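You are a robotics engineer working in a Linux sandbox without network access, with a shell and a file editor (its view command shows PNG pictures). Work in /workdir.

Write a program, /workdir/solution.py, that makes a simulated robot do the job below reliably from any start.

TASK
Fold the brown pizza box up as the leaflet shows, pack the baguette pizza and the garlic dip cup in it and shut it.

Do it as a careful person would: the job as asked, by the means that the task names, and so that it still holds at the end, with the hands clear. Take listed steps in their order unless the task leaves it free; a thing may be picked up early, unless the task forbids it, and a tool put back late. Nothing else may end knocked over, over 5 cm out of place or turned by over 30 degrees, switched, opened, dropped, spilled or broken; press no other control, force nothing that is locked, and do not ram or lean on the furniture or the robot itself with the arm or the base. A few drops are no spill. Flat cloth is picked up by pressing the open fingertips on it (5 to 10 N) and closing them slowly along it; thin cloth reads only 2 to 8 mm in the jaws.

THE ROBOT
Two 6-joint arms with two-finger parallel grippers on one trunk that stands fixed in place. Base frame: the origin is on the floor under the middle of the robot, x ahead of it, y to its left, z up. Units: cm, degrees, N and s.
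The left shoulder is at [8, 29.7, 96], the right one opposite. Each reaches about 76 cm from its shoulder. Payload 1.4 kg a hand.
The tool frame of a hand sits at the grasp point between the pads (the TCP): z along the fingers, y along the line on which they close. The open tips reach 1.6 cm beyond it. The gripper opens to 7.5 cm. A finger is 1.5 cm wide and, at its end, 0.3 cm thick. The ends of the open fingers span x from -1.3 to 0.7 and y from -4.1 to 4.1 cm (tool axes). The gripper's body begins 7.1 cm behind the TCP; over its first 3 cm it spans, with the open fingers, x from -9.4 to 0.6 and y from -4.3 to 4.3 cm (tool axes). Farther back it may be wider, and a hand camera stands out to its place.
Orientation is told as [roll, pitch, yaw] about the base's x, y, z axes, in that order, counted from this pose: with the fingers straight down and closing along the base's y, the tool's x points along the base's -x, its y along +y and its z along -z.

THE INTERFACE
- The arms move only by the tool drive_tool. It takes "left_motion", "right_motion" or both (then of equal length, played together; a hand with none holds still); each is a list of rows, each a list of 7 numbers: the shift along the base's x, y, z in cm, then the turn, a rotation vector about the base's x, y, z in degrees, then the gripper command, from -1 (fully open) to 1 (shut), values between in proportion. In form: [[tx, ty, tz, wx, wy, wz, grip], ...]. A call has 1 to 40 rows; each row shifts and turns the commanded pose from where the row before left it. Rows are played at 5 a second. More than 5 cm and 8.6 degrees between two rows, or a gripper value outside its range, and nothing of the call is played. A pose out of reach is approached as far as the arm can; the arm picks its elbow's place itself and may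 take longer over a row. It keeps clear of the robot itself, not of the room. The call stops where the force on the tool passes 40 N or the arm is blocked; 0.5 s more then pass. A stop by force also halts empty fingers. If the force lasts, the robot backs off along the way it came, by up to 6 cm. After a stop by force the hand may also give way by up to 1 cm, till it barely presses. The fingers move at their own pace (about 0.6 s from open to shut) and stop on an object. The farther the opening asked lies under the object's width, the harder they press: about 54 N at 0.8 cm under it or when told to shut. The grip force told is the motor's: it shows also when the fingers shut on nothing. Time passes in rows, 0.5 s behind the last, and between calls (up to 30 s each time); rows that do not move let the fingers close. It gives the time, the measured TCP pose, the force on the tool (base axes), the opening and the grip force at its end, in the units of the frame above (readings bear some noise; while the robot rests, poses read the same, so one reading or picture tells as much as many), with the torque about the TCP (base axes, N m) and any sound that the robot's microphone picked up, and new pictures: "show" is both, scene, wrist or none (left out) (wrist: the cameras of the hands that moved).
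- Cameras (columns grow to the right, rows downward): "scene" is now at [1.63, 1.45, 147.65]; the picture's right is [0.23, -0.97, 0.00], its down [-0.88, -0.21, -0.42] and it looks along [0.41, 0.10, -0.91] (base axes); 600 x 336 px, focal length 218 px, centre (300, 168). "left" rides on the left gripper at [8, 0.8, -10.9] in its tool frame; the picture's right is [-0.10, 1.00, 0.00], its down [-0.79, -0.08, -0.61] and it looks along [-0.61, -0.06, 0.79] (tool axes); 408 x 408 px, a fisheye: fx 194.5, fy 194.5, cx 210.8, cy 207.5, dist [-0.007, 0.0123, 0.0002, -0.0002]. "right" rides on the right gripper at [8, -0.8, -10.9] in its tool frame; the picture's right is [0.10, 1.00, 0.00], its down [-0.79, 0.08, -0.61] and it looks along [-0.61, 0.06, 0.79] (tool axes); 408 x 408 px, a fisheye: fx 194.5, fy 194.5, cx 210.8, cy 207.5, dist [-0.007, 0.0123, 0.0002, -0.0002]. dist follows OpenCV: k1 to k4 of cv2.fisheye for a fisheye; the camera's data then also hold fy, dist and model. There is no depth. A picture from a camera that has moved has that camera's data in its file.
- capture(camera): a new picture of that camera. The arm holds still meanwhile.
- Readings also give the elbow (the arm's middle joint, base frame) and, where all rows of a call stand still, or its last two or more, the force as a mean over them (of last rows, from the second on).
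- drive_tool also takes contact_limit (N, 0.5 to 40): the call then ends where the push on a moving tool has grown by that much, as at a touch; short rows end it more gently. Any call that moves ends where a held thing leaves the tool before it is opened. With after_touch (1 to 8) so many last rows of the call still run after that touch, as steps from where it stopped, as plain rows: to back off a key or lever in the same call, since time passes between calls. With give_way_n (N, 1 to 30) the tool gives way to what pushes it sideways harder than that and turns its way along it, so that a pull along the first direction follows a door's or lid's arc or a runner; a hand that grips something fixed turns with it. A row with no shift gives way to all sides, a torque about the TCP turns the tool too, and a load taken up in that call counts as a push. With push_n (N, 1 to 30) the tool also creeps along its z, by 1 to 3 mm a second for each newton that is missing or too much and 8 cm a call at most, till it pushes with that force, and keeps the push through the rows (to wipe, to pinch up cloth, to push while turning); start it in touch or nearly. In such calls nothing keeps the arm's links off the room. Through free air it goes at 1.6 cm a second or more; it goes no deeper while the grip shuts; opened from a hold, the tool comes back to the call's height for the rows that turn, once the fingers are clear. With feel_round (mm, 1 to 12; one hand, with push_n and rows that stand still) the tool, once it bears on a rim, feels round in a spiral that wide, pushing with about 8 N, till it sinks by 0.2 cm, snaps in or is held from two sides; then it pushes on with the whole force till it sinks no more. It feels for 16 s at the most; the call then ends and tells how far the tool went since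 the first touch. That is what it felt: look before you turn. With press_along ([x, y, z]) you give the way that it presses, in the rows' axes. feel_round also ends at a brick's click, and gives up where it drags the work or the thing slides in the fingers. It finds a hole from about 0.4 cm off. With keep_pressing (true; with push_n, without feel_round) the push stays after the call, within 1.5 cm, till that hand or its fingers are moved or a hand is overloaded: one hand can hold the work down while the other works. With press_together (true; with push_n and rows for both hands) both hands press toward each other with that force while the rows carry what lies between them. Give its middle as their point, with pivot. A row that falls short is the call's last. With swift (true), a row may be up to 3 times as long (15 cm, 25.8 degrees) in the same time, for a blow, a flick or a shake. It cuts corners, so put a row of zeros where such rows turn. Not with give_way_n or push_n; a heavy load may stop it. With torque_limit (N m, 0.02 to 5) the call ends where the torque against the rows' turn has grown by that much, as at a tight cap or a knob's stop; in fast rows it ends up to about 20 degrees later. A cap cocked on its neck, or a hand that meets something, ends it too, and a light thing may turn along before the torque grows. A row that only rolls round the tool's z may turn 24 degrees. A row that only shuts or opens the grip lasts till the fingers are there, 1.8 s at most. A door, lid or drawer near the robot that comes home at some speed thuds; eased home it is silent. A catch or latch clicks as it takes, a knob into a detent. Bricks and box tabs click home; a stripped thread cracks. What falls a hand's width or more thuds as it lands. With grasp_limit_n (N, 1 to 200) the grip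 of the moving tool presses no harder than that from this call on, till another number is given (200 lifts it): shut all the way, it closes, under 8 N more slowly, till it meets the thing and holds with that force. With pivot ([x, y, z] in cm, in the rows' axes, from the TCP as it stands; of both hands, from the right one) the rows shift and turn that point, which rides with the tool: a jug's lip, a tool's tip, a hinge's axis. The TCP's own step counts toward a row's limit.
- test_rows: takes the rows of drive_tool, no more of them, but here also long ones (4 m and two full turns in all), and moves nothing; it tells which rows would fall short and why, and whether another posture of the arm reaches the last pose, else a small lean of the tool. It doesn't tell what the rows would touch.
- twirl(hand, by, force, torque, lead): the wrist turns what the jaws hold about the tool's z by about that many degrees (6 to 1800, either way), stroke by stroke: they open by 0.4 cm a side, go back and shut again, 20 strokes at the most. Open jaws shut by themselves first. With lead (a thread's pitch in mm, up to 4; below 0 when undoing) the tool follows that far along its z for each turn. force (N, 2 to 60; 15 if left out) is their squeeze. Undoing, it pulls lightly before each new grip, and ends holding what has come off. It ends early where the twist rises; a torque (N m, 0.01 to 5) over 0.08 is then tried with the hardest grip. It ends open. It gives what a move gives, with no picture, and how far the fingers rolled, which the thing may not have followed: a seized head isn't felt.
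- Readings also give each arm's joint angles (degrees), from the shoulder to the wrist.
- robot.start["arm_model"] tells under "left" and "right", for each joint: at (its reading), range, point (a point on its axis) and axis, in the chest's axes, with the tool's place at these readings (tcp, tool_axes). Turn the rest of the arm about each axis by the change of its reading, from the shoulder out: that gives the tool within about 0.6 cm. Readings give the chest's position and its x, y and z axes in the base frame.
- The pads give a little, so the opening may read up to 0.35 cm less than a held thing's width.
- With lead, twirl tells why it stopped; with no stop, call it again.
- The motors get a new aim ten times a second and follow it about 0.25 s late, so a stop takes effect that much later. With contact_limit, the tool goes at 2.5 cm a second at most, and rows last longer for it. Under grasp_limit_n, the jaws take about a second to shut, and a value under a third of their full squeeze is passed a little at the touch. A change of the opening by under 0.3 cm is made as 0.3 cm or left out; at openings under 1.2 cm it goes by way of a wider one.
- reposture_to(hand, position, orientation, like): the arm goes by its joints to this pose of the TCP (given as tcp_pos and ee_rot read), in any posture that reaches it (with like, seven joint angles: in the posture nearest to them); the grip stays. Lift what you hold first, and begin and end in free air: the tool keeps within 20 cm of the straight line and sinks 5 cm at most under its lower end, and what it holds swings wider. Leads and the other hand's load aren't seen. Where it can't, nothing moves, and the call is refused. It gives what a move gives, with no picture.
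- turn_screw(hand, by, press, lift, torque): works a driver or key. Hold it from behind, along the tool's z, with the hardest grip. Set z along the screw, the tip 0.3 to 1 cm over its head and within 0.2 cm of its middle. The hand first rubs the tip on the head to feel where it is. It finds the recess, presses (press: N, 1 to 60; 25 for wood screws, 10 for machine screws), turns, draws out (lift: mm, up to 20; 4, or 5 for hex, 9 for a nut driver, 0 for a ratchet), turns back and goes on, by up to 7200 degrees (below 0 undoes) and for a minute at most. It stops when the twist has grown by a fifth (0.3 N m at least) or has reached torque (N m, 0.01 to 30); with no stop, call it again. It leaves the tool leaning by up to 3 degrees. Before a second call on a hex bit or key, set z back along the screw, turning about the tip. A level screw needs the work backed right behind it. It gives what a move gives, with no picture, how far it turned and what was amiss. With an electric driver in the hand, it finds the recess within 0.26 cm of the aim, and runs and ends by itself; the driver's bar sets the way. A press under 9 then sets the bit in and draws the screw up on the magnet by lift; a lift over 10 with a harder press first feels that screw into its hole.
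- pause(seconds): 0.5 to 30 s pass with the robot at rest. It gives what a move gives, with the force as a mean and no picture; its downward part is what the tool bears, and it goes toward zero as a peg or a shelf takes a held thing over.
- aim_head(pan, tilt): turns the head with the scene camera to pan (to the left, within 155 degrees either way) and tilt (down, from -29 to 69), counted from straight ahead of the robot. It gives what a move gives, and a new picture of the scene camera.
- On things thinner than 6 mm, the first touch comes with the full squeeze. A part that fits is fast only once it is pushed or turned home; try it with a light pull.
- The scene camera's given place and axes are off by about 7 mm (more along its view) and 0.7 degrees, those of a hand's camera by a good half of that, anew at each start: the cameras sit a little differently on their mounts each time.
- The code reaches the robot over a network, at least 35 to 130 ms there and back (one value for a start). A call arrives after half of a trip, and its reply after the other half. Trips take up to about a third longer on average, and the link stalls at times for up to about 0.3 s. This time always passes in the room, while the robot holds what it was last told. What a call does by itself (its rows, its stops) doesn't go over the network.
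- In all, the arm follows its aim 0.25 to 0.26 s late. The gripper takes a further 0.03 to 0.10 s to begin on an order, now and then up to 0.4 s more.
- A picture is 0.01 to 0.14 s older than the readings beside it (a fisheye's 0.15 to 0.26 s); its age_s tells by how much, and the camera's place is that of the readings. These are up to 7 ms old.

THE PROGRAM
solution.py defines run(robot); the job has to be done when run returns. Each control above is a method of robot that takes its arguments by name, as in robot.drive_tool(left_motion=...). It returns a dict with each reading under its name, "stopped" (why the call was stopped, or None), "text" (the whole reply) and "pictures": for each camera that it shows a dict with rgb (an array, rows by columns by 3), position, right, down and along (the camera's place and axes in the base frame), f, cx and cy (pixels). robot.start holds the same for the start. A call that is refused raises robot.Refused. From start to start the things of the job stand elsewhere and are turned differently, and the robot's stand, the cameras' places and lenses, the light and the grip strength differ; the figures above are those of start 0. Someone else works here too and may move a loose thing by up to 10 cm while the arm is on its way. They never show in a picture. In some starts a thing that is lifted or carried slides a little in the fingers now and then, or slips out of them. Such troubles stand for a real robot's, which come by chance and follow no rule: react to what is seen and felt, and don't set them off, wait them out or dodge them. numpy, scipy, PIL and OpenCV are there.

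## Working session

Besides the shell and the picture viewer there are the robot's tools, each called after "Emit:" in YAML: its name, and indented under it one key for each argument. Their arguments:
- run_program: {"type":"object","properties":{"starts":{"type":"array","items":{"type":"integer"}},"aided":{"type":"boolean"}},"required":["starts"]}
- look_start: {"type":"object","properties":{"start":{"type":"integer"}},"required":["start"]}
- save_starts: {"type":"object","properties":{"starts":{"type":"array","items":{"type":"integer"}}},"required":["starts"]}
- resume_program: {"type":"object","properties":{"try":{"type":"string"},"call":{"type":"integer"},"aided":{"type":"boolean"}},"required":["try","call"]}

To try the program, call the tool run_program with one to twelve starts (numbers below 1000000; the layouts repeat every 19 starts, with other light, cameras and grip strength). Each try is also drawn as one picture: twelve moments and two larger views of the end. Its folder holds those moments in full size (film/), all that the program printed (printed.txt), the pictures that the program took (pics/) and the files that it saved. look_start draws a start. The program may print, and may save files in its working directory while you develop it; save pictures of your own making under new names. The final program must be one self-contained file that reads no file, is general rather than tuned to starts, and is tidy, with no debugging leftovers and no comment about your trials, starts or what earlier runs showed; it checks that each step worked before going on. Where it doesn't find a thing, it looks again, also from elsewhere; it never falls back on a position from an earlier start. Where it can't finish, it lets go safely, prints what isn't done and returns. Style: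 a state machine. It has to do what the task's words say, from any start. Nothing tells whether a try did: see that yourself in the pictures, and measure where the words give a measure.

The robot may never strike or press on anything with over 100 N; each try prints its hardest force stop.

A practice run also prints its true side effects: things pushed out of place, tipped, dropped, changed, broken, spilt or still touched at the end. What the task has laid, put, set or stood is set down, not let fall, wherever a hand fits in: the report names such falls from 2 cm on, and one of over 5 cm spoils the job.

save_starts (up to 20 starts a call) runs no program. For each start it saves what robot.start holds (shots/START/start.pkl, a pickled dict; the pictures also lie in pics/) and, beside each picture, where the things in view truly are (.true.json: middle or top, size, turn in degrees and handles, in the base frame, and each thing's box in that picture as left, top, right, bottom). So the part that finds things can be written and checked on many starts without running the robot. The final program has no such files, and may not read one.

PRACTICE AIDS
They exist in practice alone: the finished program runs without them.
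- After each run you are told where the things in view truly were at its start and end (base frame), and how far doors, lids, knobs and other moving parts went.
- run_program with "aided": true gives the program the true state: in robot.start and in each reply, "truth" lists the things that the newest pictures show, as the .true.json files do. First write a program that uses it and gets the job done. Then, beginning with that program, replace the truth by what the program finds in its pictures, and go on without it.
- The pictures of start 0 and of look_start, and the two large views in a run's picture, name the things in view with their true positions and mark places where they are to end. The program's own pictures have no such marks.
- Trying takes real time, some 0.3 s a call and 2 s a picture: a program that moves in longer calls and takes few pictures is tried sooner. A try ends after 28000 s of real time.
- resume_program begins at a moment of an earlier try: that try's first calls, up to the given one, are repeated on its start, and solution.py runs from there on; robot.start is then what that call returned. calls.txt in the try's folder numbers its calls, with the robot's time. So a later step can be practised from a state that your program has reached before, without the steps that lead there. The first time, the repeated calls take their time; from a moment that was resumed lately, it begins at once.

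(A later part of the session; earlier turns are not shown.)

```bash
cd /workdir && sed -n '/=== fold_ears/,/=== crease_lid/p' runs/085_start72/log.txt | grep -v "^   R" | cut -c1-140 | head -120 | awk 'NR<8 || NR>14'
```

```text
=== fold_ears at #211 t=505 #211 
  #214 see l ok 131 0.93 0.2 -0.2 0.2 -0.3 bear-=-7/-11~2 bear+=-11/-19~2
  #218 see r ok 66 1.12 0.3 -0.1 0.2 -0.3 bear-=-8/-11~2 bear+=-11/-19~2
  #225 see r ok 120 0.95 0.2 -0.0 0.2 -0.2 bear-=-8/-11~2 bear+=-13/-19~2
EAR fear+ #225 side+=77 fear+=83
SLIDE 36.2 19.2 1.8 -> 37.0 21.0 6.0
  slide from 36.2 19.2 1.8 ('left', '0 4', '0.9 -0.5 0.0', '0.0 0.0 -1.0')
EAR fear- #322 side-=94 fear-=94
  #336 see l ok 118 0.99 0.4 0.1 0.1 -0.4 side-=94/88~1 fear-=96/55~3 bear+=60/90~28
  #339 see l ok 134 1.00 0.4 0.1 0.1 -0.4 side-=94/88~1 fear-=96/55~3
EAR bear+ #339 side-=88 fear-=55 bear+=90
  #343 see r ok 161 0.91 0.3 -0.0 0.1 -0.2 side-=91/88~1 fear-=96/55~3
  #347 see l ok 167 0.99 0.3 -0.0 0.1 -0.2 fear-=96/55~3
EAR bear- #353 bear-=95 side-=83
STROKE #359 t925 from 79 end 92 0.0 0.0 1.0 0.6 inset 5.76 z 0.03 skew 0.0
  -> #362 side+=89
  #364 see l ok 105 0.97 0.5 0.1 0.1 -0.3 fear-=97/55~2
STROKE #369 t948 from 83 end 92 0.0 0.0 -1.0 0.6 inset 5.49 z 0.13 skew 0.0
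  -> #372 side-=88
=== roll_front at #374 t=958 #374 
STROKE #379 t967 from 0 end 60 -1.9 0.0 -1.0 1.0 inset 2.22 z -0.04 skew -0.4
  felt 2.53
  -> #382 top=5 inner=3
  #384 see l ok 256 0.98 0.5 0.0 0.1 -0.5 fear-=97/55~2 top=0/5~0
  #389 see l ok 102 0.91 0.5 -0.1 0.1 -0.5 fear-=97/55~2 top=0/5~0 inner=7/3~1
STROKE #391 t990 from 6 end 60 -1.9 0.0 -1.0 1.0 inset 2.07 z -0.08 skew -0.3
  felt 2.36
  -> #394 inner=10
  #396 see l ok 260 0.98 0.5 -0.0 0.1 -0.4 fear-=97/55~2 top=0/6~0
  #399 see l ok 131 0.99 0.4 -0.1 0.1 -0.3 fear-=97/55~2 top=0/6~0 inner=13/10~2
STROKE #401 t1008 from 12 end 60 -1.9 0.0 -1.0 1.0 inset 2.50 z -0.06 skew 0.0
  felt 2.43
  -> #404 inner=13
  #406 see l ok 260 0.98 0.5 -0.1 0.1 -0.4 fear-=97/55~2 top=0/7~0 inner=17/13~2
SLIDE 37.4 20.6 2.6 -> 40.0 15.0 18.0
  #409 see r NO 4 2.00 0.5 -0.1 0.1 -0.4 fear-=97/55~2 top=0/7~0 inner=17/13~2
  #409 food cup  52.0 -12.4 0.0 true 51.6 -12.5 75.4 -157.0 0.0
CARRY right cup 52.0 -12.4 0.0 -> 37.0 -12.8 0.0 true 51.6 -12.5 75.4 -157.0 0.0
  #412 see r NO 0 0.00 0.5 -0.1 0.1 -0.4 fear-=97/55~2 top=0/7~0 inner=17/13~2
  #412 food cup  52.3 -12.3 0.0 true 51.6 -12.5 75.4 -157.0 0.0
  #415 held right 5.1 7.6 0.0 -0.0 -1.0 true 51.8 -12.5 75.5 -158.0 0.0
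  #416 held right 5.1 7.8 -0.0 -0.0 -1.0 true 36.8 -13.2 76.9 -158.0 0.0
  #417 see r NO 12 1.20 0.5 -0.1 0.1 -0.4 fear-=97/55~2 top=0/7~0 inner=17/13~2
  #417 food cup {'held': True} 37.1 -12.7 0.0 true 36.8 -13.2 76.9 -158.0 0.0
  #420 see r ok 30 1.30 0.5 -0.1 0.1 -0.4 fear-=97/55~2 top=0/7~0 inner=18/13~2
  #420 food cup  37.2 -13.0 0.0 true 36.9 -13.2 75.4 -158.0 0.0
  slide from 37.4 20.6 2.6 ('left', '0 4', '0.9 -0.5 0.0', '0.0 0.0 -1.0')
  #425 box moved 2.1 -4.7 7.0
  #429 see l ok 121 0.92 0.3 -0.1 0.1 0.3 fear-=96/55~2 top=0/7~0 inner=18/13~2
  slide from 39.3 16.0 10.3 ('left', '0 4', '0.9 -0.5 0.0', '0.0 0.0 -1.0')
  #434 box moved 1.6 -1.3 3.0
  #435 box moved -0.8 0.4 0.0
  slide from 40.1 15.1 13.5 ('left', '0 4', '0.9 -0.5 0.0', '0.0 0.0 -1.0')
  #443 box moved 1.2 -0.4 1.0
  #444 box moved -1.0 0.5 0.0
  slide from 40.2 15.2 14.4 ('left', '0 4', '0.9 -0.5 0.0', '0.0 0.0 -1.0')
  #452 box moved 1.0 -0.7 1.0
  #453 box moved -1.0 0.5 0.0
  slid 40.2 15.1 15.3
SLIDE 40.2 15.1 15.3 -> 40.0 19.0 18.0
  slide from 40.2 15.1 15.3 ('left', '0 4', '0.9 -0.5 0.0', '0.0 0.0 -1.0')
  #458 see l ok 142 0.93 0.2 -0.0 0.1 0.3 fear-=95/55~2 top=0/7~0 inner=19/13~2
  #461 box moved -0.4 2.9 2.0
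  #463 see s ok 186 1.00 0.3 -0.0 0.1 0.3 fear-=95/55~3 top=0/7~0 inner=19/13~2
  slid 39.9 17.9 17.2
SLIDE 39.9 17.9 17.2 -> 40.0 21.0 18.0
  slide from 39.9 17.9 17.2 ('left', '0 4', '0.9 -0.5 0.0', '0.0 0.0 -1.0')
  #469 box moved 0.2 2.4 1.0
  slid 40.1 20.4 18.0
roll_front: the arms cannot reach for the next move
  #478 see s ok 240 1.00 0.2 -0.0 0.1 -0.1 fear-=95/55~3 front=52/0~4 top=55/7~4 inner=42/13~4
  #478 see s ok 242 1.00 0.2 -0.0 0.1 -0.1 fear-=95/55~3 front=52/0~4 top=53/7~4 inner=64/13~4
  #478 see s ok 241 0.93 0.2 -0.0 0.1 -0.1 fear-=95/55~3 front=90/0~4 top=74/7~4 inner=106/13~4
  #478 see s ok 292 0.96 0.3 -0.1 0.1 -0.2 fear-=95/55~3 front=12/0~3 top=16/7~4 inner=7/13~4
=== roll_front at #478 t=1219 #478 
  #480 see r ok 217 1.00 0.3 -0.1 0.1 0.1 fear-=95/55~3 top=0/7~0 inner=17/13~1
  #498 box moved 0.4 -0.5 1.0
  #498 ! stopped in row 5 (right hand): the force on the tool passed its limit at 112 N (the readings are from after th
  RIDGE (0, 25) 7
  #506 see l ok 118 0.99 0.3 0.1 0.1 -0.2 top=78/60~2 inner=102/119~2
  RIDGE (0, 31) 7
  #513 see l ok 65 0.96 0.3 -0.0 0.1 -0.2 top=78/64~2 inner=102/115~2
  hold: the left hand has slipped off the box
  RIDGE (0.35, 31) 7
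  #518 see l ok 65 0.97 0.3 -0.0 0.1 -0.2 top=78/64~2 inner=102/116~2
  hold: the left hand has slipped off the box
  RIDGE (-0.35, 31) 7
  RIDGE (0, 34) 7
  #529 see l ok 84 0.94 0.3 -0.1 0.1 -0.3 top=78/74~2 inner=102/106~2
  hold: the left hand has slipped off the box
  RIDGE (0.7, 31) 7
  hold: the left hand has slipped off the box
  RIDGE (-0.7, 31) 7
  #540 see l ok 98 0.98 0.2 0.0 0.1 0.7 top=78/74~2 inner=102/107~2
  #543 ! heard: click, click
=== crease_lid at #545 t=1391 #545 top=78
```

```bash
cd /workdir && wc -l src/*.py && cat mk.sh M S ed.py && ls runs | tail -20
```

```text
    75 src/a_head.py
   237 src/b_arm.py
   147 src/c_box.py
   368 src/d_sight.py
   116 src/e_bench.py
   240 src/f_moves.py
   109 src/g_fold.py
    63 src/h_ears.py
    96 src/i_front.py
   109 src/j_lid.py
    52 src/k_food.py
   106 src/l_layout.py
   310 src/m_work.py
   274 src/n_folder.py
   133 src/p_job.py
  2435 total
#!/bin/sh
cat src/*.py devkit.py "$@" > solution.py && python3 -c "import solution"
#!/bin/sh
export OMP_NUM_THREADS=1 OPENBLAS_NUM_THREADS=1
python3 mock.py $1 0 2 4 6 8 10 12 14 16 18 > /tmp/m0 2>&1 & python3 mock.py $1 1 3 5 7 9 11 13 15 17 > /tmp/m1 2>&1; wait; cat /tmp/m0 /tmp/m1 | cut -c1-260
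#!/usr/bin/env python3
import sys,glob,re,os
run=sys.argv[1] if len(sys.argv)>1 else sorted(os.listdir('runs'))[-1][:3]
for d in sorted(glob.glob(f'runs/{run}_*'),key=lambda s:int(s.split('start')[1])):
    L=open(d+'/log.txt').read().split('\n'); out=[]; sliding=False; n=0; e=0
    for l in L:
        if l.startswith('SLIDE'): sliding=True
        if l.startswith('  slid '): sliding=False
        n+=l.startswith('STROKE'); e+=l.startswith('EAR')
        if l.startswith('==='):
            sliding=False
            if n: out.append(f'{n}s'); n=0
        elif re.match(r'[a-z_]+: ',l) or l.startswith(('CRASH','Not done')): out.append('\n    '+l[:230])
        elif l.startswith('END'): out.append('\n    '+re.sub(r' (side|fear|bear|front|top|inner)\S*','',l))
        elif 'box moved' in l and not sliding:
            v=[abs(float(x)) for x in l.split()[3:]]
            if max(v[:2])>1.5 or v[2]>5: out.append('['+l.strip()+']')
        elif ' ! ' in l and 'heard: click' not in l and 'held thing' not in l: out.append('['+l.strip()[:60]+']')
    print(d[5:],' '.join(out))
import glob as _g
def _f(f): return _g.glob('src/'+f+'*')[0]
def sub(f,a,b,n=1):
    s=open(_f(f)).read(); assert s.count(a)>=1,(f,a); open(_f(f),'w').write(s.replace(a,b) if n==0 else s.replace(a,b,n))
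def cut(f,a,b,new):
    s=open(_f(f)).read(); i=s.index(a); j=s.index(b,i) if b else len(s); open(_f(f),'w').write(s[:i]+new+s[j:])
084_start64
084_start65
084_start66
084_start67
084_start68
084_start69
084_start70
085_start71
085_start72
085_start73
085_start74
085_start75
085_start76
085_start77
085_start78
085_start79
085_start80
085_start81
085_start88
086_start71
```

```bash
cd /workdir && cat src/m_work.py src/n_folder.py
```

```text
# ---------------------------------------------------------------- working by sight

def slanted(azimuth, slant):
    return np.array([sin(slant) * cos(azimuth), sin(slant) * sin(azimuth), -cos(slant)])


class Worker:
    """The skills that the steps of the job share: looking, holding, sliding the box and carrying food."""

    def __init__(self, robot):
        self.body, self.scene = Body(robot), Scene()
        self.sight, self.mover = Sight(self.body, self.scene), Mover(self.body, self.scene)
        self.holding = {}

    # Looking

    def look(self, camera):
        shot = self.sight.shoot(camera)
        return shot if self.sight.observe(shot) else None

    def sees_box(self, hand):
        return bool(self.look(hand) or self.look('scene'))

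    def view(self, hands, target, distance, sights, yaws=range(-90, 91, 30)):
        """Takes a hand to where it sees the target along one of the sights, each given with its cost."""
        options = [Option(hand, view, cost + self.mover.way(hand, view.pose) / 60 + abs(yaw - np.mean(yaws)) / 400)
                   for sight, cost in sights for yaw in yaws for view in [Viewpoint(target, distance, sight, yaw)]
                   for hand in hands if hand not in self.mover.busy and view.pose[2, 3] > self.scene.table + 5]
        option = self.mover.choose(options, self.scene.obstacles() + [0, 0, 0, 1.5])
        if option:
            self.mover.travel(option.hand, option.move.pose, OPEN)
        return option

    def inspect(self, *names, within=2., hands=HANDS):
        """Measures folds, from other places too if one picture leaves them in doubt."""
        used = []
        for _ in range(2 + len(names)):
            name = max(names, key=self.sight.spread)
            if self.sight.spread(name) < within:
                return
            target = place(self.scene.box @ panel_frames(self.scene.angles)[name], SCATTER[name].mean(0))
            sights = [-Z] + [slanted(azimuth, slant) for azimuth in range(0, 360, 45) for slant in (20, 40)]
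            marks = np.array([self.sight.telling(target - 23 * sight, name) for sight in sights])
            costs = 1 - marks / marks.max() + [sum(np.linalg.norm(sight - s) < .4 for n, s in used if n == name) / 2 for sight in sights]
            option = self.view(hands, target, 23, list(zip(sights, costs)))
            if option is None:
                break
            used.append((name, option.move.pose[:3, :3] @ turn(Y, -10)[:, 2]))
            self.look(option.hand)
        if max(map(self.sight.spread, names)) > 2 * within:
            self.sight.may_bend(20, **{name: 1})
            raise Setback('cannot see how the %s stands' % name)

    def approach(self, option):
        """Goes to hover over the box and takes its bearings from there; tells whether the box is still in its place."""
        before, hand, goal = self.scene.box, option.hand, option.move.hover()
        self.mover.make_way(option)
        self.mover.travel(hand, goal.pose, goal.width)
        if not self.sees_box(hand):
            raise Setback('the box is not where it was')
        return self.near_enough(before, self.scene.box, 1.25)

    def spot_food(self, shot):
        """Notes the food that a picture of the whole bench shows in a new place."""
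        scene, eye = self.scene, self.sight.camera(shot)[:3, 3]
        for name in set(FOOD) - (scene.packed & set(scene.food)):
            known = scene.food.get(name)
            pose = find_food(self.sight, shot, name, scene.table + CARD * (name in scene.packed))
            if pose is None or known is not None and behind(shot.hiding, eye, place(pose, FOOD[name].balls[:, :3]), 1.5).any():
                continue
            if known is None or cdist(Layout.spine(name, known), Layout.spine(name, pose)).min(1).max() > 2:
                scene.food[name] = pose

    def find_closely(self, name):
        """Measures a food from above with a hand's camera."""
        for attempt in range(3):
            if attempt or name not in self.scene.food:
                self.scene.food.pop(name, None)
                for hand in HANDS:
                    self.mover.park(hand)
                self.body.aim_head(*HEAD_VIEWS[attempt])
                self.spot_food(self.sight.shoot('scene'))
            if name in self.scene.food:
                spot = self.scene.food[name][:3, 3]
                sights = [(-Z, 0)] + [(slanted(azimuth, slant), slant / 80) for azimuth in range(-90, 91, 45) for slant in (20, 40)]
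                option = self.view(HANDS, spot, 25, sights)
                if option and self.see_food(option.hand, name) is not None:
                    return self.scene.food[name]
        raise Setback('the %s is not in sight' % name)

    def see_food(self, hand, name, held=False):
        """Looks for a food round its last known pose."""
        scene, shot = self.scene, self.sight.shoot(hand)
        self.sight.observe(shot, span=0)
        near = scene.food[name]
        pose = find_food(self.sight, shot, name, near[2, 3] if held else scene.table + CARD * over_floor(scene.box, near), near)
        if pose is not None:
            ray = unit(pose[:3, 3] - self.sight.camera(shot)[:3, 3])
            away = unit(ray * [1, 1, 0])
            farther = (pose - near)[:3, 3] @ away
            if abs(farther) < 2:  # a flat view tells the distance badly
                pose[:3, 3] -= farther * max(1 - (ray[2] / .6) ** 2, 0) * away
            scene.food[name] = pose
        return pose

    # Holding the box

    def own_side(self, hand):
        """The ways from the box to this hand's end of it and to its shoulder."""
        box = self.scene.box
        return [(1 if hand == 'left' else -1) * box[:3, 1], unit((SHOULDER[hand] - box[:3, 3]) * [1, 1, 0])]

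    def plan_hold(self, hand, spots, force, avoid, least, leans=(20, 35), without=()):
        """A way to hold the box down at one of the spots that keeps off the spheres `avoid`."""
        presses = [(Press(self.scene.box, R, spot, force), cost + .1 * k)
                   for k, spot in enumerate(spots) for R, cost in free_axes(self.own_side(hand), leans)]
        options = [Option(hand, press, cost + max(3 - room, 0) / 2) for press, cost in presses
                   for room in [gap(taken_by(hand, press.landing()[-1]), avoid)] if room > .8]
        return self.mover.choose(options, self.scene.obstacles(without), least=least)

    def hold(self, option):
        """Puts a hand on the box; tells whether the box was still in its place for that."""
        hand, press = option.hand, option.move
        if not self.approach(option):
            return False
        press.box, self.holding[hand] = self.scene.box, press
        self.mover.busy.add(hand)
        self.body.move(hand, press.hover(), press.landing()[0], speed=2.5)
        if not self.body.move(hand, *press.landing()[1:], speed=.7, wait=1):
            raise Setback('the %s hand cannot hold the box down' % hand)
        if self.body.pose(hand)[2, 3] < press.goal().pose[2, 3] - 1.5:
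            raise Setback('the %s hand has slipped off the box' % hand)
        return True

    def set_up(self, planner):
        """Plans a move with a hold, puts the one hand on the box and the other over its place; gives the move's option."""
        for _ in range(4):
            option, hold = self.planned(planner)
            if self.hold(hold) and self.approach(option):
                return option
            self.let_go()
        raise Setback('the box does not stay in its place')

    def let_go(self, hands=HANDS):
        for hand in filter(self.holding.get, hands):
            self.body.move(hand, *self.holding.pop(hand).leaving())
            self.mover.busy.discard(hand)

    # Placing the box

    def plan_slide(self, station):
        scene = self.scene
        aboard = np.vstack([scene.box_balls(), scene.food_balls(scene.loose())])
        spots = [(u, v) for u in (0, 3, -3, 5.5, -5.5) for v in (4, 0, -3, -5.5, 6)] if scene.packed else [(0, 4), (0, 0), (3, 4), (-3, 4)]
        slides = [(Slide(scene.box, station, (u, v), yaw, roll, spread), abs(roll) / 60 + abs(v - 4) / 30 + abs(u) / 15 + (OPEN - spread) / 5)
                  for u, v in spots for yaw in range(-120, 121, 30) for roll in (0, 15, -15, 30) for spread in (OPEN, 3.5)]
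        options = [Option(hand, slide, cost) for slide, cost in slides if gap(hand_at(slide.goal(0)), aboard) > .4 for hand in HANDS]
        return self.mover.choose(options, np.vstack([scene.food_balls(scene.packed), scene.clutter]))

    @staticmethod
    def near_enough(box, station, slack=1.):
        shift, spin = apart(box, station)
        return shift < 1.2 * slack and spin < 3.5 * slack

    def slide(self, station):
        """Draws the box to a station, after taking the food out of its way."""
        for _ in range(4):
            shift, spin = apart(self.scene.box, station)
            self.clear(station)
            if self.near_enough(self.scene.box, station):
                return
            option = self.plan_slide(station) or self.plan_slide(between(self.scene.box, station, .5))
            if option is None:
                raise Setback('cannot slide the box')
            hand, slide = option.hand, option.move
            if not self.approach(option):
                continue
            slide.start = self.scene.box @ slide.grip
            self.body.move(hand, slide.landing()[0], speed=2.5)
            if self.body.move(hand, *slide.landing()[1:], speed=.7, wait=1):
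                self.body.move(hand, *slide.drawing(), speed=1, spin=2, wait=2)
            self.body.move(hand, *slide.leaving(), wait=1)
            self.sight.box_may_move(1 + shift / 10, 2 + spin / 5, slide.box_at(1))
            if not self.look('scene') and not self.look(hand):
                raise Setback('lost sight of the box')
            self.look(hand)

    def stations(self, count=180):
        """Places for the box, the nearest to its present one first."""
        here = self.scene.box
        return Layout(self.scene).stations(np.r_[here[:2, 3], atan(here[1, 0], here[0, 0])], count)

    def tend_bench(self):
        """Makes room again if somebody has moved the box or the food."""
        self.spot_food(self.sight.shoot('scene'))
        layout = Layout(self.scene)
        if layout.in_the_way(self.scene.box, 1.5) or layout.borne(self.scene.box) < -.5:
            for station in self.stations()[:1]:
                self.slide(station)

    def station_for(self, planner, least, count):
        """One of the `count` nearest places at which the planner finds a move with that ease."""
        here = self.scene.box
        try:
            for self.scene.box in self.stations(count)[::count // 60]:
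                if not self.near_enough(here, self.scene.box, 1.4) and planner(least):
                    return self.scene.box
            return None
        finally:
            self.scene.box = here

    def planned(self, planner):
        """The planner's choice; if the arms cannot do it here, the box is first slid to where they can."""
        self.tend_bench()
        for _ in range(3):
            plan = planner(0.)
            if plan:
                return plan
            station = self.station_for(planner, .35, 180)
            station = self.station_for(planner, .05, 600) if station is None else station
            if station is None:
                break
            self.slide(station)
        raise Setback('the arms cannot reach for the next move')

    # Carrying food

    def clear(self, station):
        """Sets aside the food that is in the way of the work at this station."""
        for _ in range(4):
            for name in Layout(self.scene).in_the_way(station):
                self.find_closely(name)
            moves = Layout(self.scene).clearing(station)[1]
            if not moves:
                return
            self.bring(*moves[0])

    def plan_carry(self, name, places):
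        """The best way to take a food to one of the places, each given with its cost."""
        scene, start = self.scene, self.scene.food[name]
        snug = np.vstack([scene.box_balls(), scene.food_balls([name])])
        ends = [(end, cost + apart(start, end)[1] / 400) for pose, cost in places[:12] + places[12::len(places) // 12 + 1]
                for yaw in range(0, 360, 180 if name == 'baguette' else 30) for end in [pose @ frame(turn(Z, yaw), 0 * Z)]]
        options = [Option(hand, Carry(name, start, end, grasp), cost + extra) for hand in HANDS for grasp, cost in grasps(name)
                   if self.mover.ease(hand, [Goal(start @ grasp, OPEN)], scene.clutter, 0, snug) > 0 for end, extra in ends]
        return self.mover.choose(options, scene.clutter, snug)

    def bring(self, name, places):
        """Carries a food to one of the places or, if no one grip does for that, nearer."""
        option = self.plan_carry(name, places) or self.plan_carry(name, Layout(self.scene).nearer(name))
        if option is None:
            raise Setback('no way to carry the ' + name)
        self.mover.make_way(option)
        self.pick(option.hand, name, option.move)
        self.put(option.hand, name, option.move)

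    def pick(self, hand, name, carry):
        self.mover.travel(hand, carry.hover().pose, OPEN)
        seen = self.see_food(hand, name)
        if seen is None or apart(carry.start, seen)[0] > 2 or apart(carry.start, seen)[1] > 12:
            raise Setback('the %s has been moved' % name)
        carry.start = seen
        self.body.move(hand, carry.hover(), carry.at(seen, OPEN, 2.5))
        if not self.body.move(hand, carry.taking(), speed=.8, wait=1):
            raise Setback('the fingers do not get round the ' + name)
        self.body.move(hand, Goal(width=carry.food.grip), wait=12, grasp_limit_n=carry.food.squeeze)
        self.check_held(hand, name)

    def put(self, hand, name, carry):
        """Sets the held food down at the carry's end or, if it cannot get there or the box has gone from there, where it lay."""
        scene, body, box, grasp = self.scene, self.body, self.scene.box, carry.grasp
        width, squeeze = body.width(hand), body.squeeze(hand)
        for end in (carry.end, carry.end, carry.end, carry.start, carry.start):
            packing = over_floor(box, end)
            carry = Carry(name, body.pose(hand) @ inverse(carry.grasp), end, carry.grasp)
            arrived = body.move(hand, *carry.carrying(scene.obstacles([name])), speed=1.5, spin=6, wait=2)
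            self.check_held(hand, name)
            if body.squeeze(hand) < .6 * squeeze or body.width(hand) < width - .15:  # it has slid down, and must not be pressed on to the floor
                carry.grasp = lifted(grasp, Carry.SAG)
            scene.food[name] = held = body.pose(hand) @ inverse(carry.grasp)
            if arrived and (not packing or self.sees_box(hand) and self.near_enough(box, scene.box, 1.25)):
                break
        seen = self.see_food(hand, name, held=True)  # it may have slid along the fingers
< truncated lines 286-318 >
...older(Worker):
    """Plans and carries out each kind of fold."""

    def __init__(self, robot):
        super().__init__(robot)
        self.misses = Counter()  # strokes that left their flap as it was
        self.front_raised = False

    def bend_of(self, name):
        return sum(self.scene.angles[panel] for panel in FLAPS[name].panels)

    def plan_stroke(self, name, goal, least):
        flap, bend = FLAPS[name], self.bend_of(name)
        needed = .6 if bend > 65 and goal < 100 else 1
        rolls = ROLLS[:1] if bend < 7.5 and len(flap.panels) == 1 else ROLLS  # only a level fingertip catches a flat edge
        strokes = [(Stroke(self.scene.box, flap, bend, goal, along, roll, flip, needed * effort), 3 * (1 - effort) + abs(roll) / 70 + abs(along) / 25)
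                   for flip in (1, -1) for roll in rolls for along in (0, -flap.spread, flap.spread) for effort in (1, .92)]
        options = [Option(hand, stroke, cost + self.mover.way(hand, stroke.hover().pose) / 150 + .4 * self.misses[name, hand, stroke.choices[:3]])
                   for stroke, cost in strokes if self.scene.within_edges(stroke.tip) > 2.2 + 3 * least for hand in HANDS]
        return self.mover.choose(options, self.scene.obstacles(flap.panels + (EARS if name.startswith('side') else ())), least=least)

    def stroke(self, name, goal):
        """One stroke towards the overbend `goal`; gives the bend that it aimed at."""
        flap, body = FLAPS[name], self.body
        option = self.planned(lambda least: self.plan_stroke(name, goal, least))
        if not self.approach(option):
            return 0
        hand, stroke = option.hand, Stroke(self.scene.box, flap, option.move.bend, goal, *option.move.choices)
        body.move(hand, stroke.hover(), stroke.landing()[0], speed=2.5)
        down = body.move(hand, *stroke.landing()[1:], speed=.6, wait=1)
        stroke.anchor(body.pose(hand), body.width(hand))
        if down and body.move(hand, *stroke.taking(), speed=.6, wait=4, grasp_limit_n=8):
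            if stroke.bend < 30 and body.squeeze(hand) > 4:
                stroke.feel(body.pose(hand), body.width(hand))
            body.move(hand, *stroke.bending(), speed=1.3, spin=3.5, wait=25 if stroke.end > 135 else 3, grasp_limit_n=stroke.squeeze)
        body.move(hand, *stroke.leaving(), wait=1)
        self.sight.box_may_move(.3, 1)
        self.sight.expect(max(stroke.gain() / 2, 5), **{flap.panels[-1]: stroke.bend + .8 * stroke.gain()})
        for ear in EARS if name.startswith('side') and stroke.end > 100 else ():
            self.sight.may_bend(3 * (ear[-1] == name[-1]), **{ear: 1})
        self.inspect(flap.panels[-1], hands=[hand])
        self.misses[name, hand, stroke.choices[:3]] += self.bend_of(name) < stroke.bend + .3 * stroke.gain()
        return stroke.end

    def crease(self, name, wanted, goal):
        """Strokes a flap until it stays bent by `wanted`; `goal` is the overbend that should do it."""
        for _ in range(14):
            self.inspect(FLAPS[name].panels[-1])
            before = self.bend_of(name)
            if before >= wanted:
                return
            if self.stroke(name, goal) >= goal and self.bend_of(name) > min(before + 2, wanted - 8):
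                goal = min(goal + (wanted + 2 - self.bend_of(name)) / .58, 168)
        raise Setback('the %s does not stay bent' % name)

    def straighten(self, side):
        """Brings a side upright again that the work on its ears has pushed out."""
        for least in (84, 81, 79):
            self.inspect(side)
            if self.bend_of(side) < least:
                self.stroke(side, 92)

    # The ears

    def plan_ear(self, ear, end, least):
        scene, hand = self.scene, 'left' if ear[0] == 'b' else 'right'
        side, (away, home) = 'side' + ear[-1], self.own_side(hand)
        out = (1 if ear[-1] == '+' else -1) * scene.box[:3, 0]
        axes = [(R, cost + .3 * (R[:, 2] @ away > -.1)) for R, cost in free_axes([away, unit(away + out), out, home], (10, 20, 30))]
        room = scene.obstacles((ear, side)), scene.box_balls(set(PANELS) - {side}), least
        first = self.mover.choose([Option(hand, sweep, cost + 2 * sweep.tipping())
                                   for R, cost in axes for sweep in [EarSweep(scene, ear, 85, R, R)]], *room)
        if first is None:
            return None
        R0 = first.move.R0
        turns = [np.degrees(Rotation.from_matrix(R @ R0.T).magnitude()) for R, _ in axes]
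        whole = self.mover.choose([Option(hand, sweep, cost / 2 + by / 200 + sweep.touch(end)[3] / 3)
                                   for (R, cost), by in zip(axes, turns) if by < 110 for sweep in [EarSweep(scene, ear, end, R0, R)]], *room)
        spots = [(0, v if hand == 'right' else -v, CARD) for v in (4, 7)]
        hold = whole and self.plan_hold(other(hand), spots, -20 * Z, swept(whole), least)
        return hold and (whole, hold)

    def sweep_ear(self, ear, wanted, end):
        scene, body, sight, side = self.scene, self.body, self.sight, 'side' + ear[-1]
        for _ in range(5):
            self.inspect(ear, side, within=3)
            if scene.angles[ear] >= wanted:
                return
            if scene.angles[side] < 72:
                self.straighten(side)
            hand, planned, _ = self.set_up(lambda least: self.plan_ear(ear, end, least))
            sweep = EarSweep(scene, ear, end, planned.R0, planned.R1)
            if body.move(hand, *sweep.starting(), speed=1.2):
                body.move(hand, *sweep.ending(), speed=1.2, wait=10)
            body.move(hand, *sweep.leaving(), wait=1)
            sight.box_may_move(.3, 1.5)
            sight.may_bend(5, **{side: 1})
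            sight.expect(28, **{ear: 58})
            self.let_go()
            self.inspect(ear, side, within=3)
            if scene.angles[ear] > 50:
                end = min(end + (wanted + 4 - scene.angles[ear]) / .58, 172)
        raise Setback('an ear does not stay in')

    # The front wall

    def plan_ridge(self, avoid, least, shift=0., force=30.):
        """A press of the left hand on the front wall's top that keeps off the spheres `avoid`."""
        u, v = self.scene.box[:3, :2].T
        options = [Option('left', RidgePress(self.scene.box, R, along, shift, force), 2 * cost + (1 + R[:, 0] @ v))
                   for along in (7, 5) for R, cost in free_axes([v, unit(v + u)], (10, 20, 30)) if R[:, 0] @ v < -.7]
        return self.mover.choose(options, np.vstack([self.scene.obstacles(FRONT), avoid]), least=least)

    def plan_roll(self, least):
        scene = self.scene
        for u in (-5, -3):
            roll = self.mover.choose([Option('right', Roll(scene, u, roll), abs(roll + 20) / 70) for roll in (0, -15, -22, -28)],
                                     scene.obstacles(FRONT), least=least)
            hold = roll and self.plan_hold('left', [(u / 2, 4, CARD), (u / 2, 7, CARD)], -26 * Z - 4 * scene.box[:3, 1], swept(roll), least)
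            if hold and self.plan_ridge(taken_by('right', roll.move.pinching()) + [0, 0, 0, 1.8], least):
                return roll, hold
        return None

    def roll_over(self):
        """Raises the front wall and turns the inner wall down; the right hand is left holding the two together."""
        body = self.body
        hand, roll, _ = self.set_up(self.plan_roll)
        roll.box, self.front_raised = self.scene.box, True
        body.move(hand, roll.hover(), roll.landing()[0])
        body.move(hand, *roll.landing()[1:], speed=.7, wait=2)
        body.move(hand, *roll.raising(), speed=1, spin=3, wait=1)
        over, stalls = roll.over, 0
        while over < 140 and stalls < 5:
            goals = [roll.turning(o, min(o / 10, 8) + 3.5 * stalls) for o in np.linspace(over, over + 22, 3)[1:]]
            body.move(hand, *goals, speed=.8, spin=3, wait=2, grasp_limit_n=20)
            over, before = roll.turned(body.pose(hand), body.width(hand)), over
            stalls += over < before + 5
        if over > 115:
            self.pinch_wall(hand, roll)
        self.holding[hand] = roll
        self.mover.busy.add(hand)
        self.sight.box_may_move(.4, 1.5)
        if not .5 < body.width(hand) < 1.5:
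            self.let_go([hand])
            raise Setback('the inner wall does not roll over')
        self.let_go(['left'])
        self.sight.expect(1.5, **{'front': 89.5, 'top': 78, 'inner': 102, 'fear+': 90, 'fear-': 90, 'side+': 89, 'side-': 89})

    def pinch_wall(self, hand, roll):
        """Shuts the jaws on the two walls: hard if the tabs scrape along the floor, but in the end so lightly that they can sink."""
        body = self.body
        if body.width(hand) > 1.6:
            body.move(hand, roll.straddling(), speed=.6, spin=3, wait=4)
        for squeeze in (14, 22, 30, 36, 42):
            body.move(hand, roll.pinching(), speed=.4, spin=3, wait=6, grasp_limit_n=squeeze)
            if body.width(hand) < 1.15:
                break
        if body.squeeze(hand) > 17:
            body.move(hand, roll.pinching(opening=1.4), wait=3)
        body.move(hand, roll.pinching(8, Roll.HELD), wait=6, grasp_limit_n=14)

    def press_tabs(self):
        """Presses on the wall's top until both tabs have clicked into their slots."""
        for shift, force in ((0, 25), (0, 31), (.35, 31), (-.35, 31), (0, 34), (.7, 31), (-.7, 31)):
            press = self.body.clicks < 2 and self.plan_ridge(NOTHING, -.5, shift, force)
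            if press:
                with suppress(Setback):
                    if self.hold(press):
                        self.body.pause(1 if self.body.clicks > 1 else 6)
                self.let_go(['left'])
        if self.body.clicks < 2:
            raise Setback('the tabs do not click')

    def find_front(self):
        """Measures the front wall after it has been let go unlocked."""
        for name, spread in zip(FRONT, (6, 2, 9, 6, 6)):
            self.sight.may_bend(spread, **{name: 1})
        self.inspect('front', 'inner', within=4)

    # The back wall

    def plan_lid(self, least):
        scene, lift = self.scene, None
        obstacles = scene.obstacles(LID)
        if scene.opened() < LidPush.LOWEST:
            lift = self.mover.choose([Option('left', LidLift(scene, top, roll, flip), abs(roll) / 100 + (80 - top) / 30)
                                      for top in (80, 70, 60) for roll in (*ROLLS, 38, -38) for flip in (1, -1)], obstacles, least=least)
            if lift is None:
                return None
        push = self.mover.choose([Option('left', LidPush(scene, 106, u, rolls, 1), cost + abs(u) / 20)
                                  for u in (0, 3, -3) for rolls, cost in LidPush.ROLLS], obstacles, least=least)
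        hold = push and self.plan_hold('right', [(0, -2, CARD), (3, -2, CARD), (0, -4, CARD), (3, -4.5, CARD)], -20 * Z,
                                       np.vstack([scene.lid_balls(90, 100, 110), swept(lift or push), swept(push)]), least, (20, 35, 45))
        return hold and self.plan_shut(least) and (lift or push, hold)

    def lift_lid(self):
        """Bends the back wall and the lid up past upright; they then stay raised at a slant."""
        scene, body, sight = self.scene, self.body, self.sight
        for _ in range(5):
            hand, move, _ = self.set_up(self.plan_lid)
            move.box = scene.box
            if isinstance(move, LidLift):
                body.move(hand, move.hover(), move.goal(0, 4.), speed=1.5, wait=1)
                body.move(hand, move.goal(0, 0.), wait=6, grasp_limit_n=20)
                body.move(hand, *move.lifting(), spin=5, wait=8)
                body.move(hand, *move.lowering(), spin=5, wait=1)
                body.move(hand, *move.leaving())
                sight.expect(3, back=14, lid=5)
            else:
                body.move(hand, *move.pushing(), spin=5, wait=15)
                body.move(hand, *move.leaving(38), speed=3, wait=1)
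                sight.expect(3, back=28, lid=7)
            sight.box_may_move(.3, 1.5)
            sight.may_bend(8, back=1, lid=.2)
            sight.may_bend(3, flap=1)
            self.let_go()
            self.inspect('back', 'lid', within=3)
            if isinstance(move, LidPush) and scene.opened() > LidShut.LOWEST:
                return
        raise Setback('the lid does not stay up')

    # Shutting

    def plan_shut(self, least):
        scene = self.scene
        for u in (3.5, -3.5):
            shut = self.mover.choose([Option('left', LidShut(scene, u, rolls, 1), cost) for rolls, cost in LidPush.ROLLS],
                                     np.vstack([scene.food_balls(), scene.clutter]), least=least)
            hold = shut and self.plan_hold('right', [(-2.1 * u, -9., 4.65)], -12 * Z,
                                           np.vstack([scene.lid_balls(130, 145, 160), swept(shut)]), least, (40, 50, 58), FRONT)
            if hold:
                return shut, hold
        return None

    def shut_lid(self):
        body = self.body
        hand, shut, _ = self.set_up(self.plan_shut)
        shut.box = self.scene.box
        body.move(hand, *shut.pushing(), spin=5, wait=3)
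        body.move(hand, *shut.reaching(), speed=1, spin=4, wait=1, grasp_limit_n=12)
        body.move(hand, *shut.bending(), speed=1, spin=4, wait=2)
        body.move(hand, *shut.entering(), speed=1, spin=4, wait=2)
        self.let_go()
        body.move(hand, *shut.closing(), speed=.6, spin=4, wait=45)
        body.move(hand, shut.pressing(0), shut.pressing(0, 1.5), speed=.4)
        body.move(hand, shut.pressing(0, 6), wait=1)
        self.sight.box_may_move(.7, 3)
        self.sight.expect(1.2, back=89, lid=92, flap=86)

    # Packing

    def inside(self, name):
        """Tells whether the food lies on the box's floor, clear of the walls."""
        spine = place(inverse(self.scene.box), np.c_[Layout.spine(name, self.scene.food[name]), np.zeros(5)])
        return abs(spine[:, :2] - [0, .2]).max() + FOOD[name].width / 2 < 8.3

    def berths(self, name):
        """Places in the box for a food, each with its cost. The baguette has most room aslant, off the middle."""
        if name == 'baguette':
            spots = [(*(side * np.clip(room, 0, 3) * [1 if yaw > 90 else -1, 1]), yaw, .8 * max(-room.min(), 0))
                     for yaw in (0, 22, 45, 68, 90, 112, 135, 158) for side in (1, -1)
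                     for room in [4.4 - 4.9 * abs(np.array([cos(yaw), sin(yaw)]))]]
        else:
            taken = place(inverse(self.scene.box), np.c_[Layout.spine('baguette', self.scene.food['baguette']), np.zeros(5)])
            spots = [(u, v, 0, max(7.8 - room, 0) / 3 + np.hypot(u, v) / 20) for u in np.linspace(-4.3, 4.3, 5) for v in np.linspace(-4.3, 4.3, 5)
                     for room in [cdist([(u, v + .4)], taken[:, :2]).min()] if room > 6.1]
        return [(self.scene.box @ frame(turn(Z, yaw), [u, v + .4, CARD]), cost) for u, v, yaw, cost in sorted(spots, key=lambda spot: spot[3])]
```

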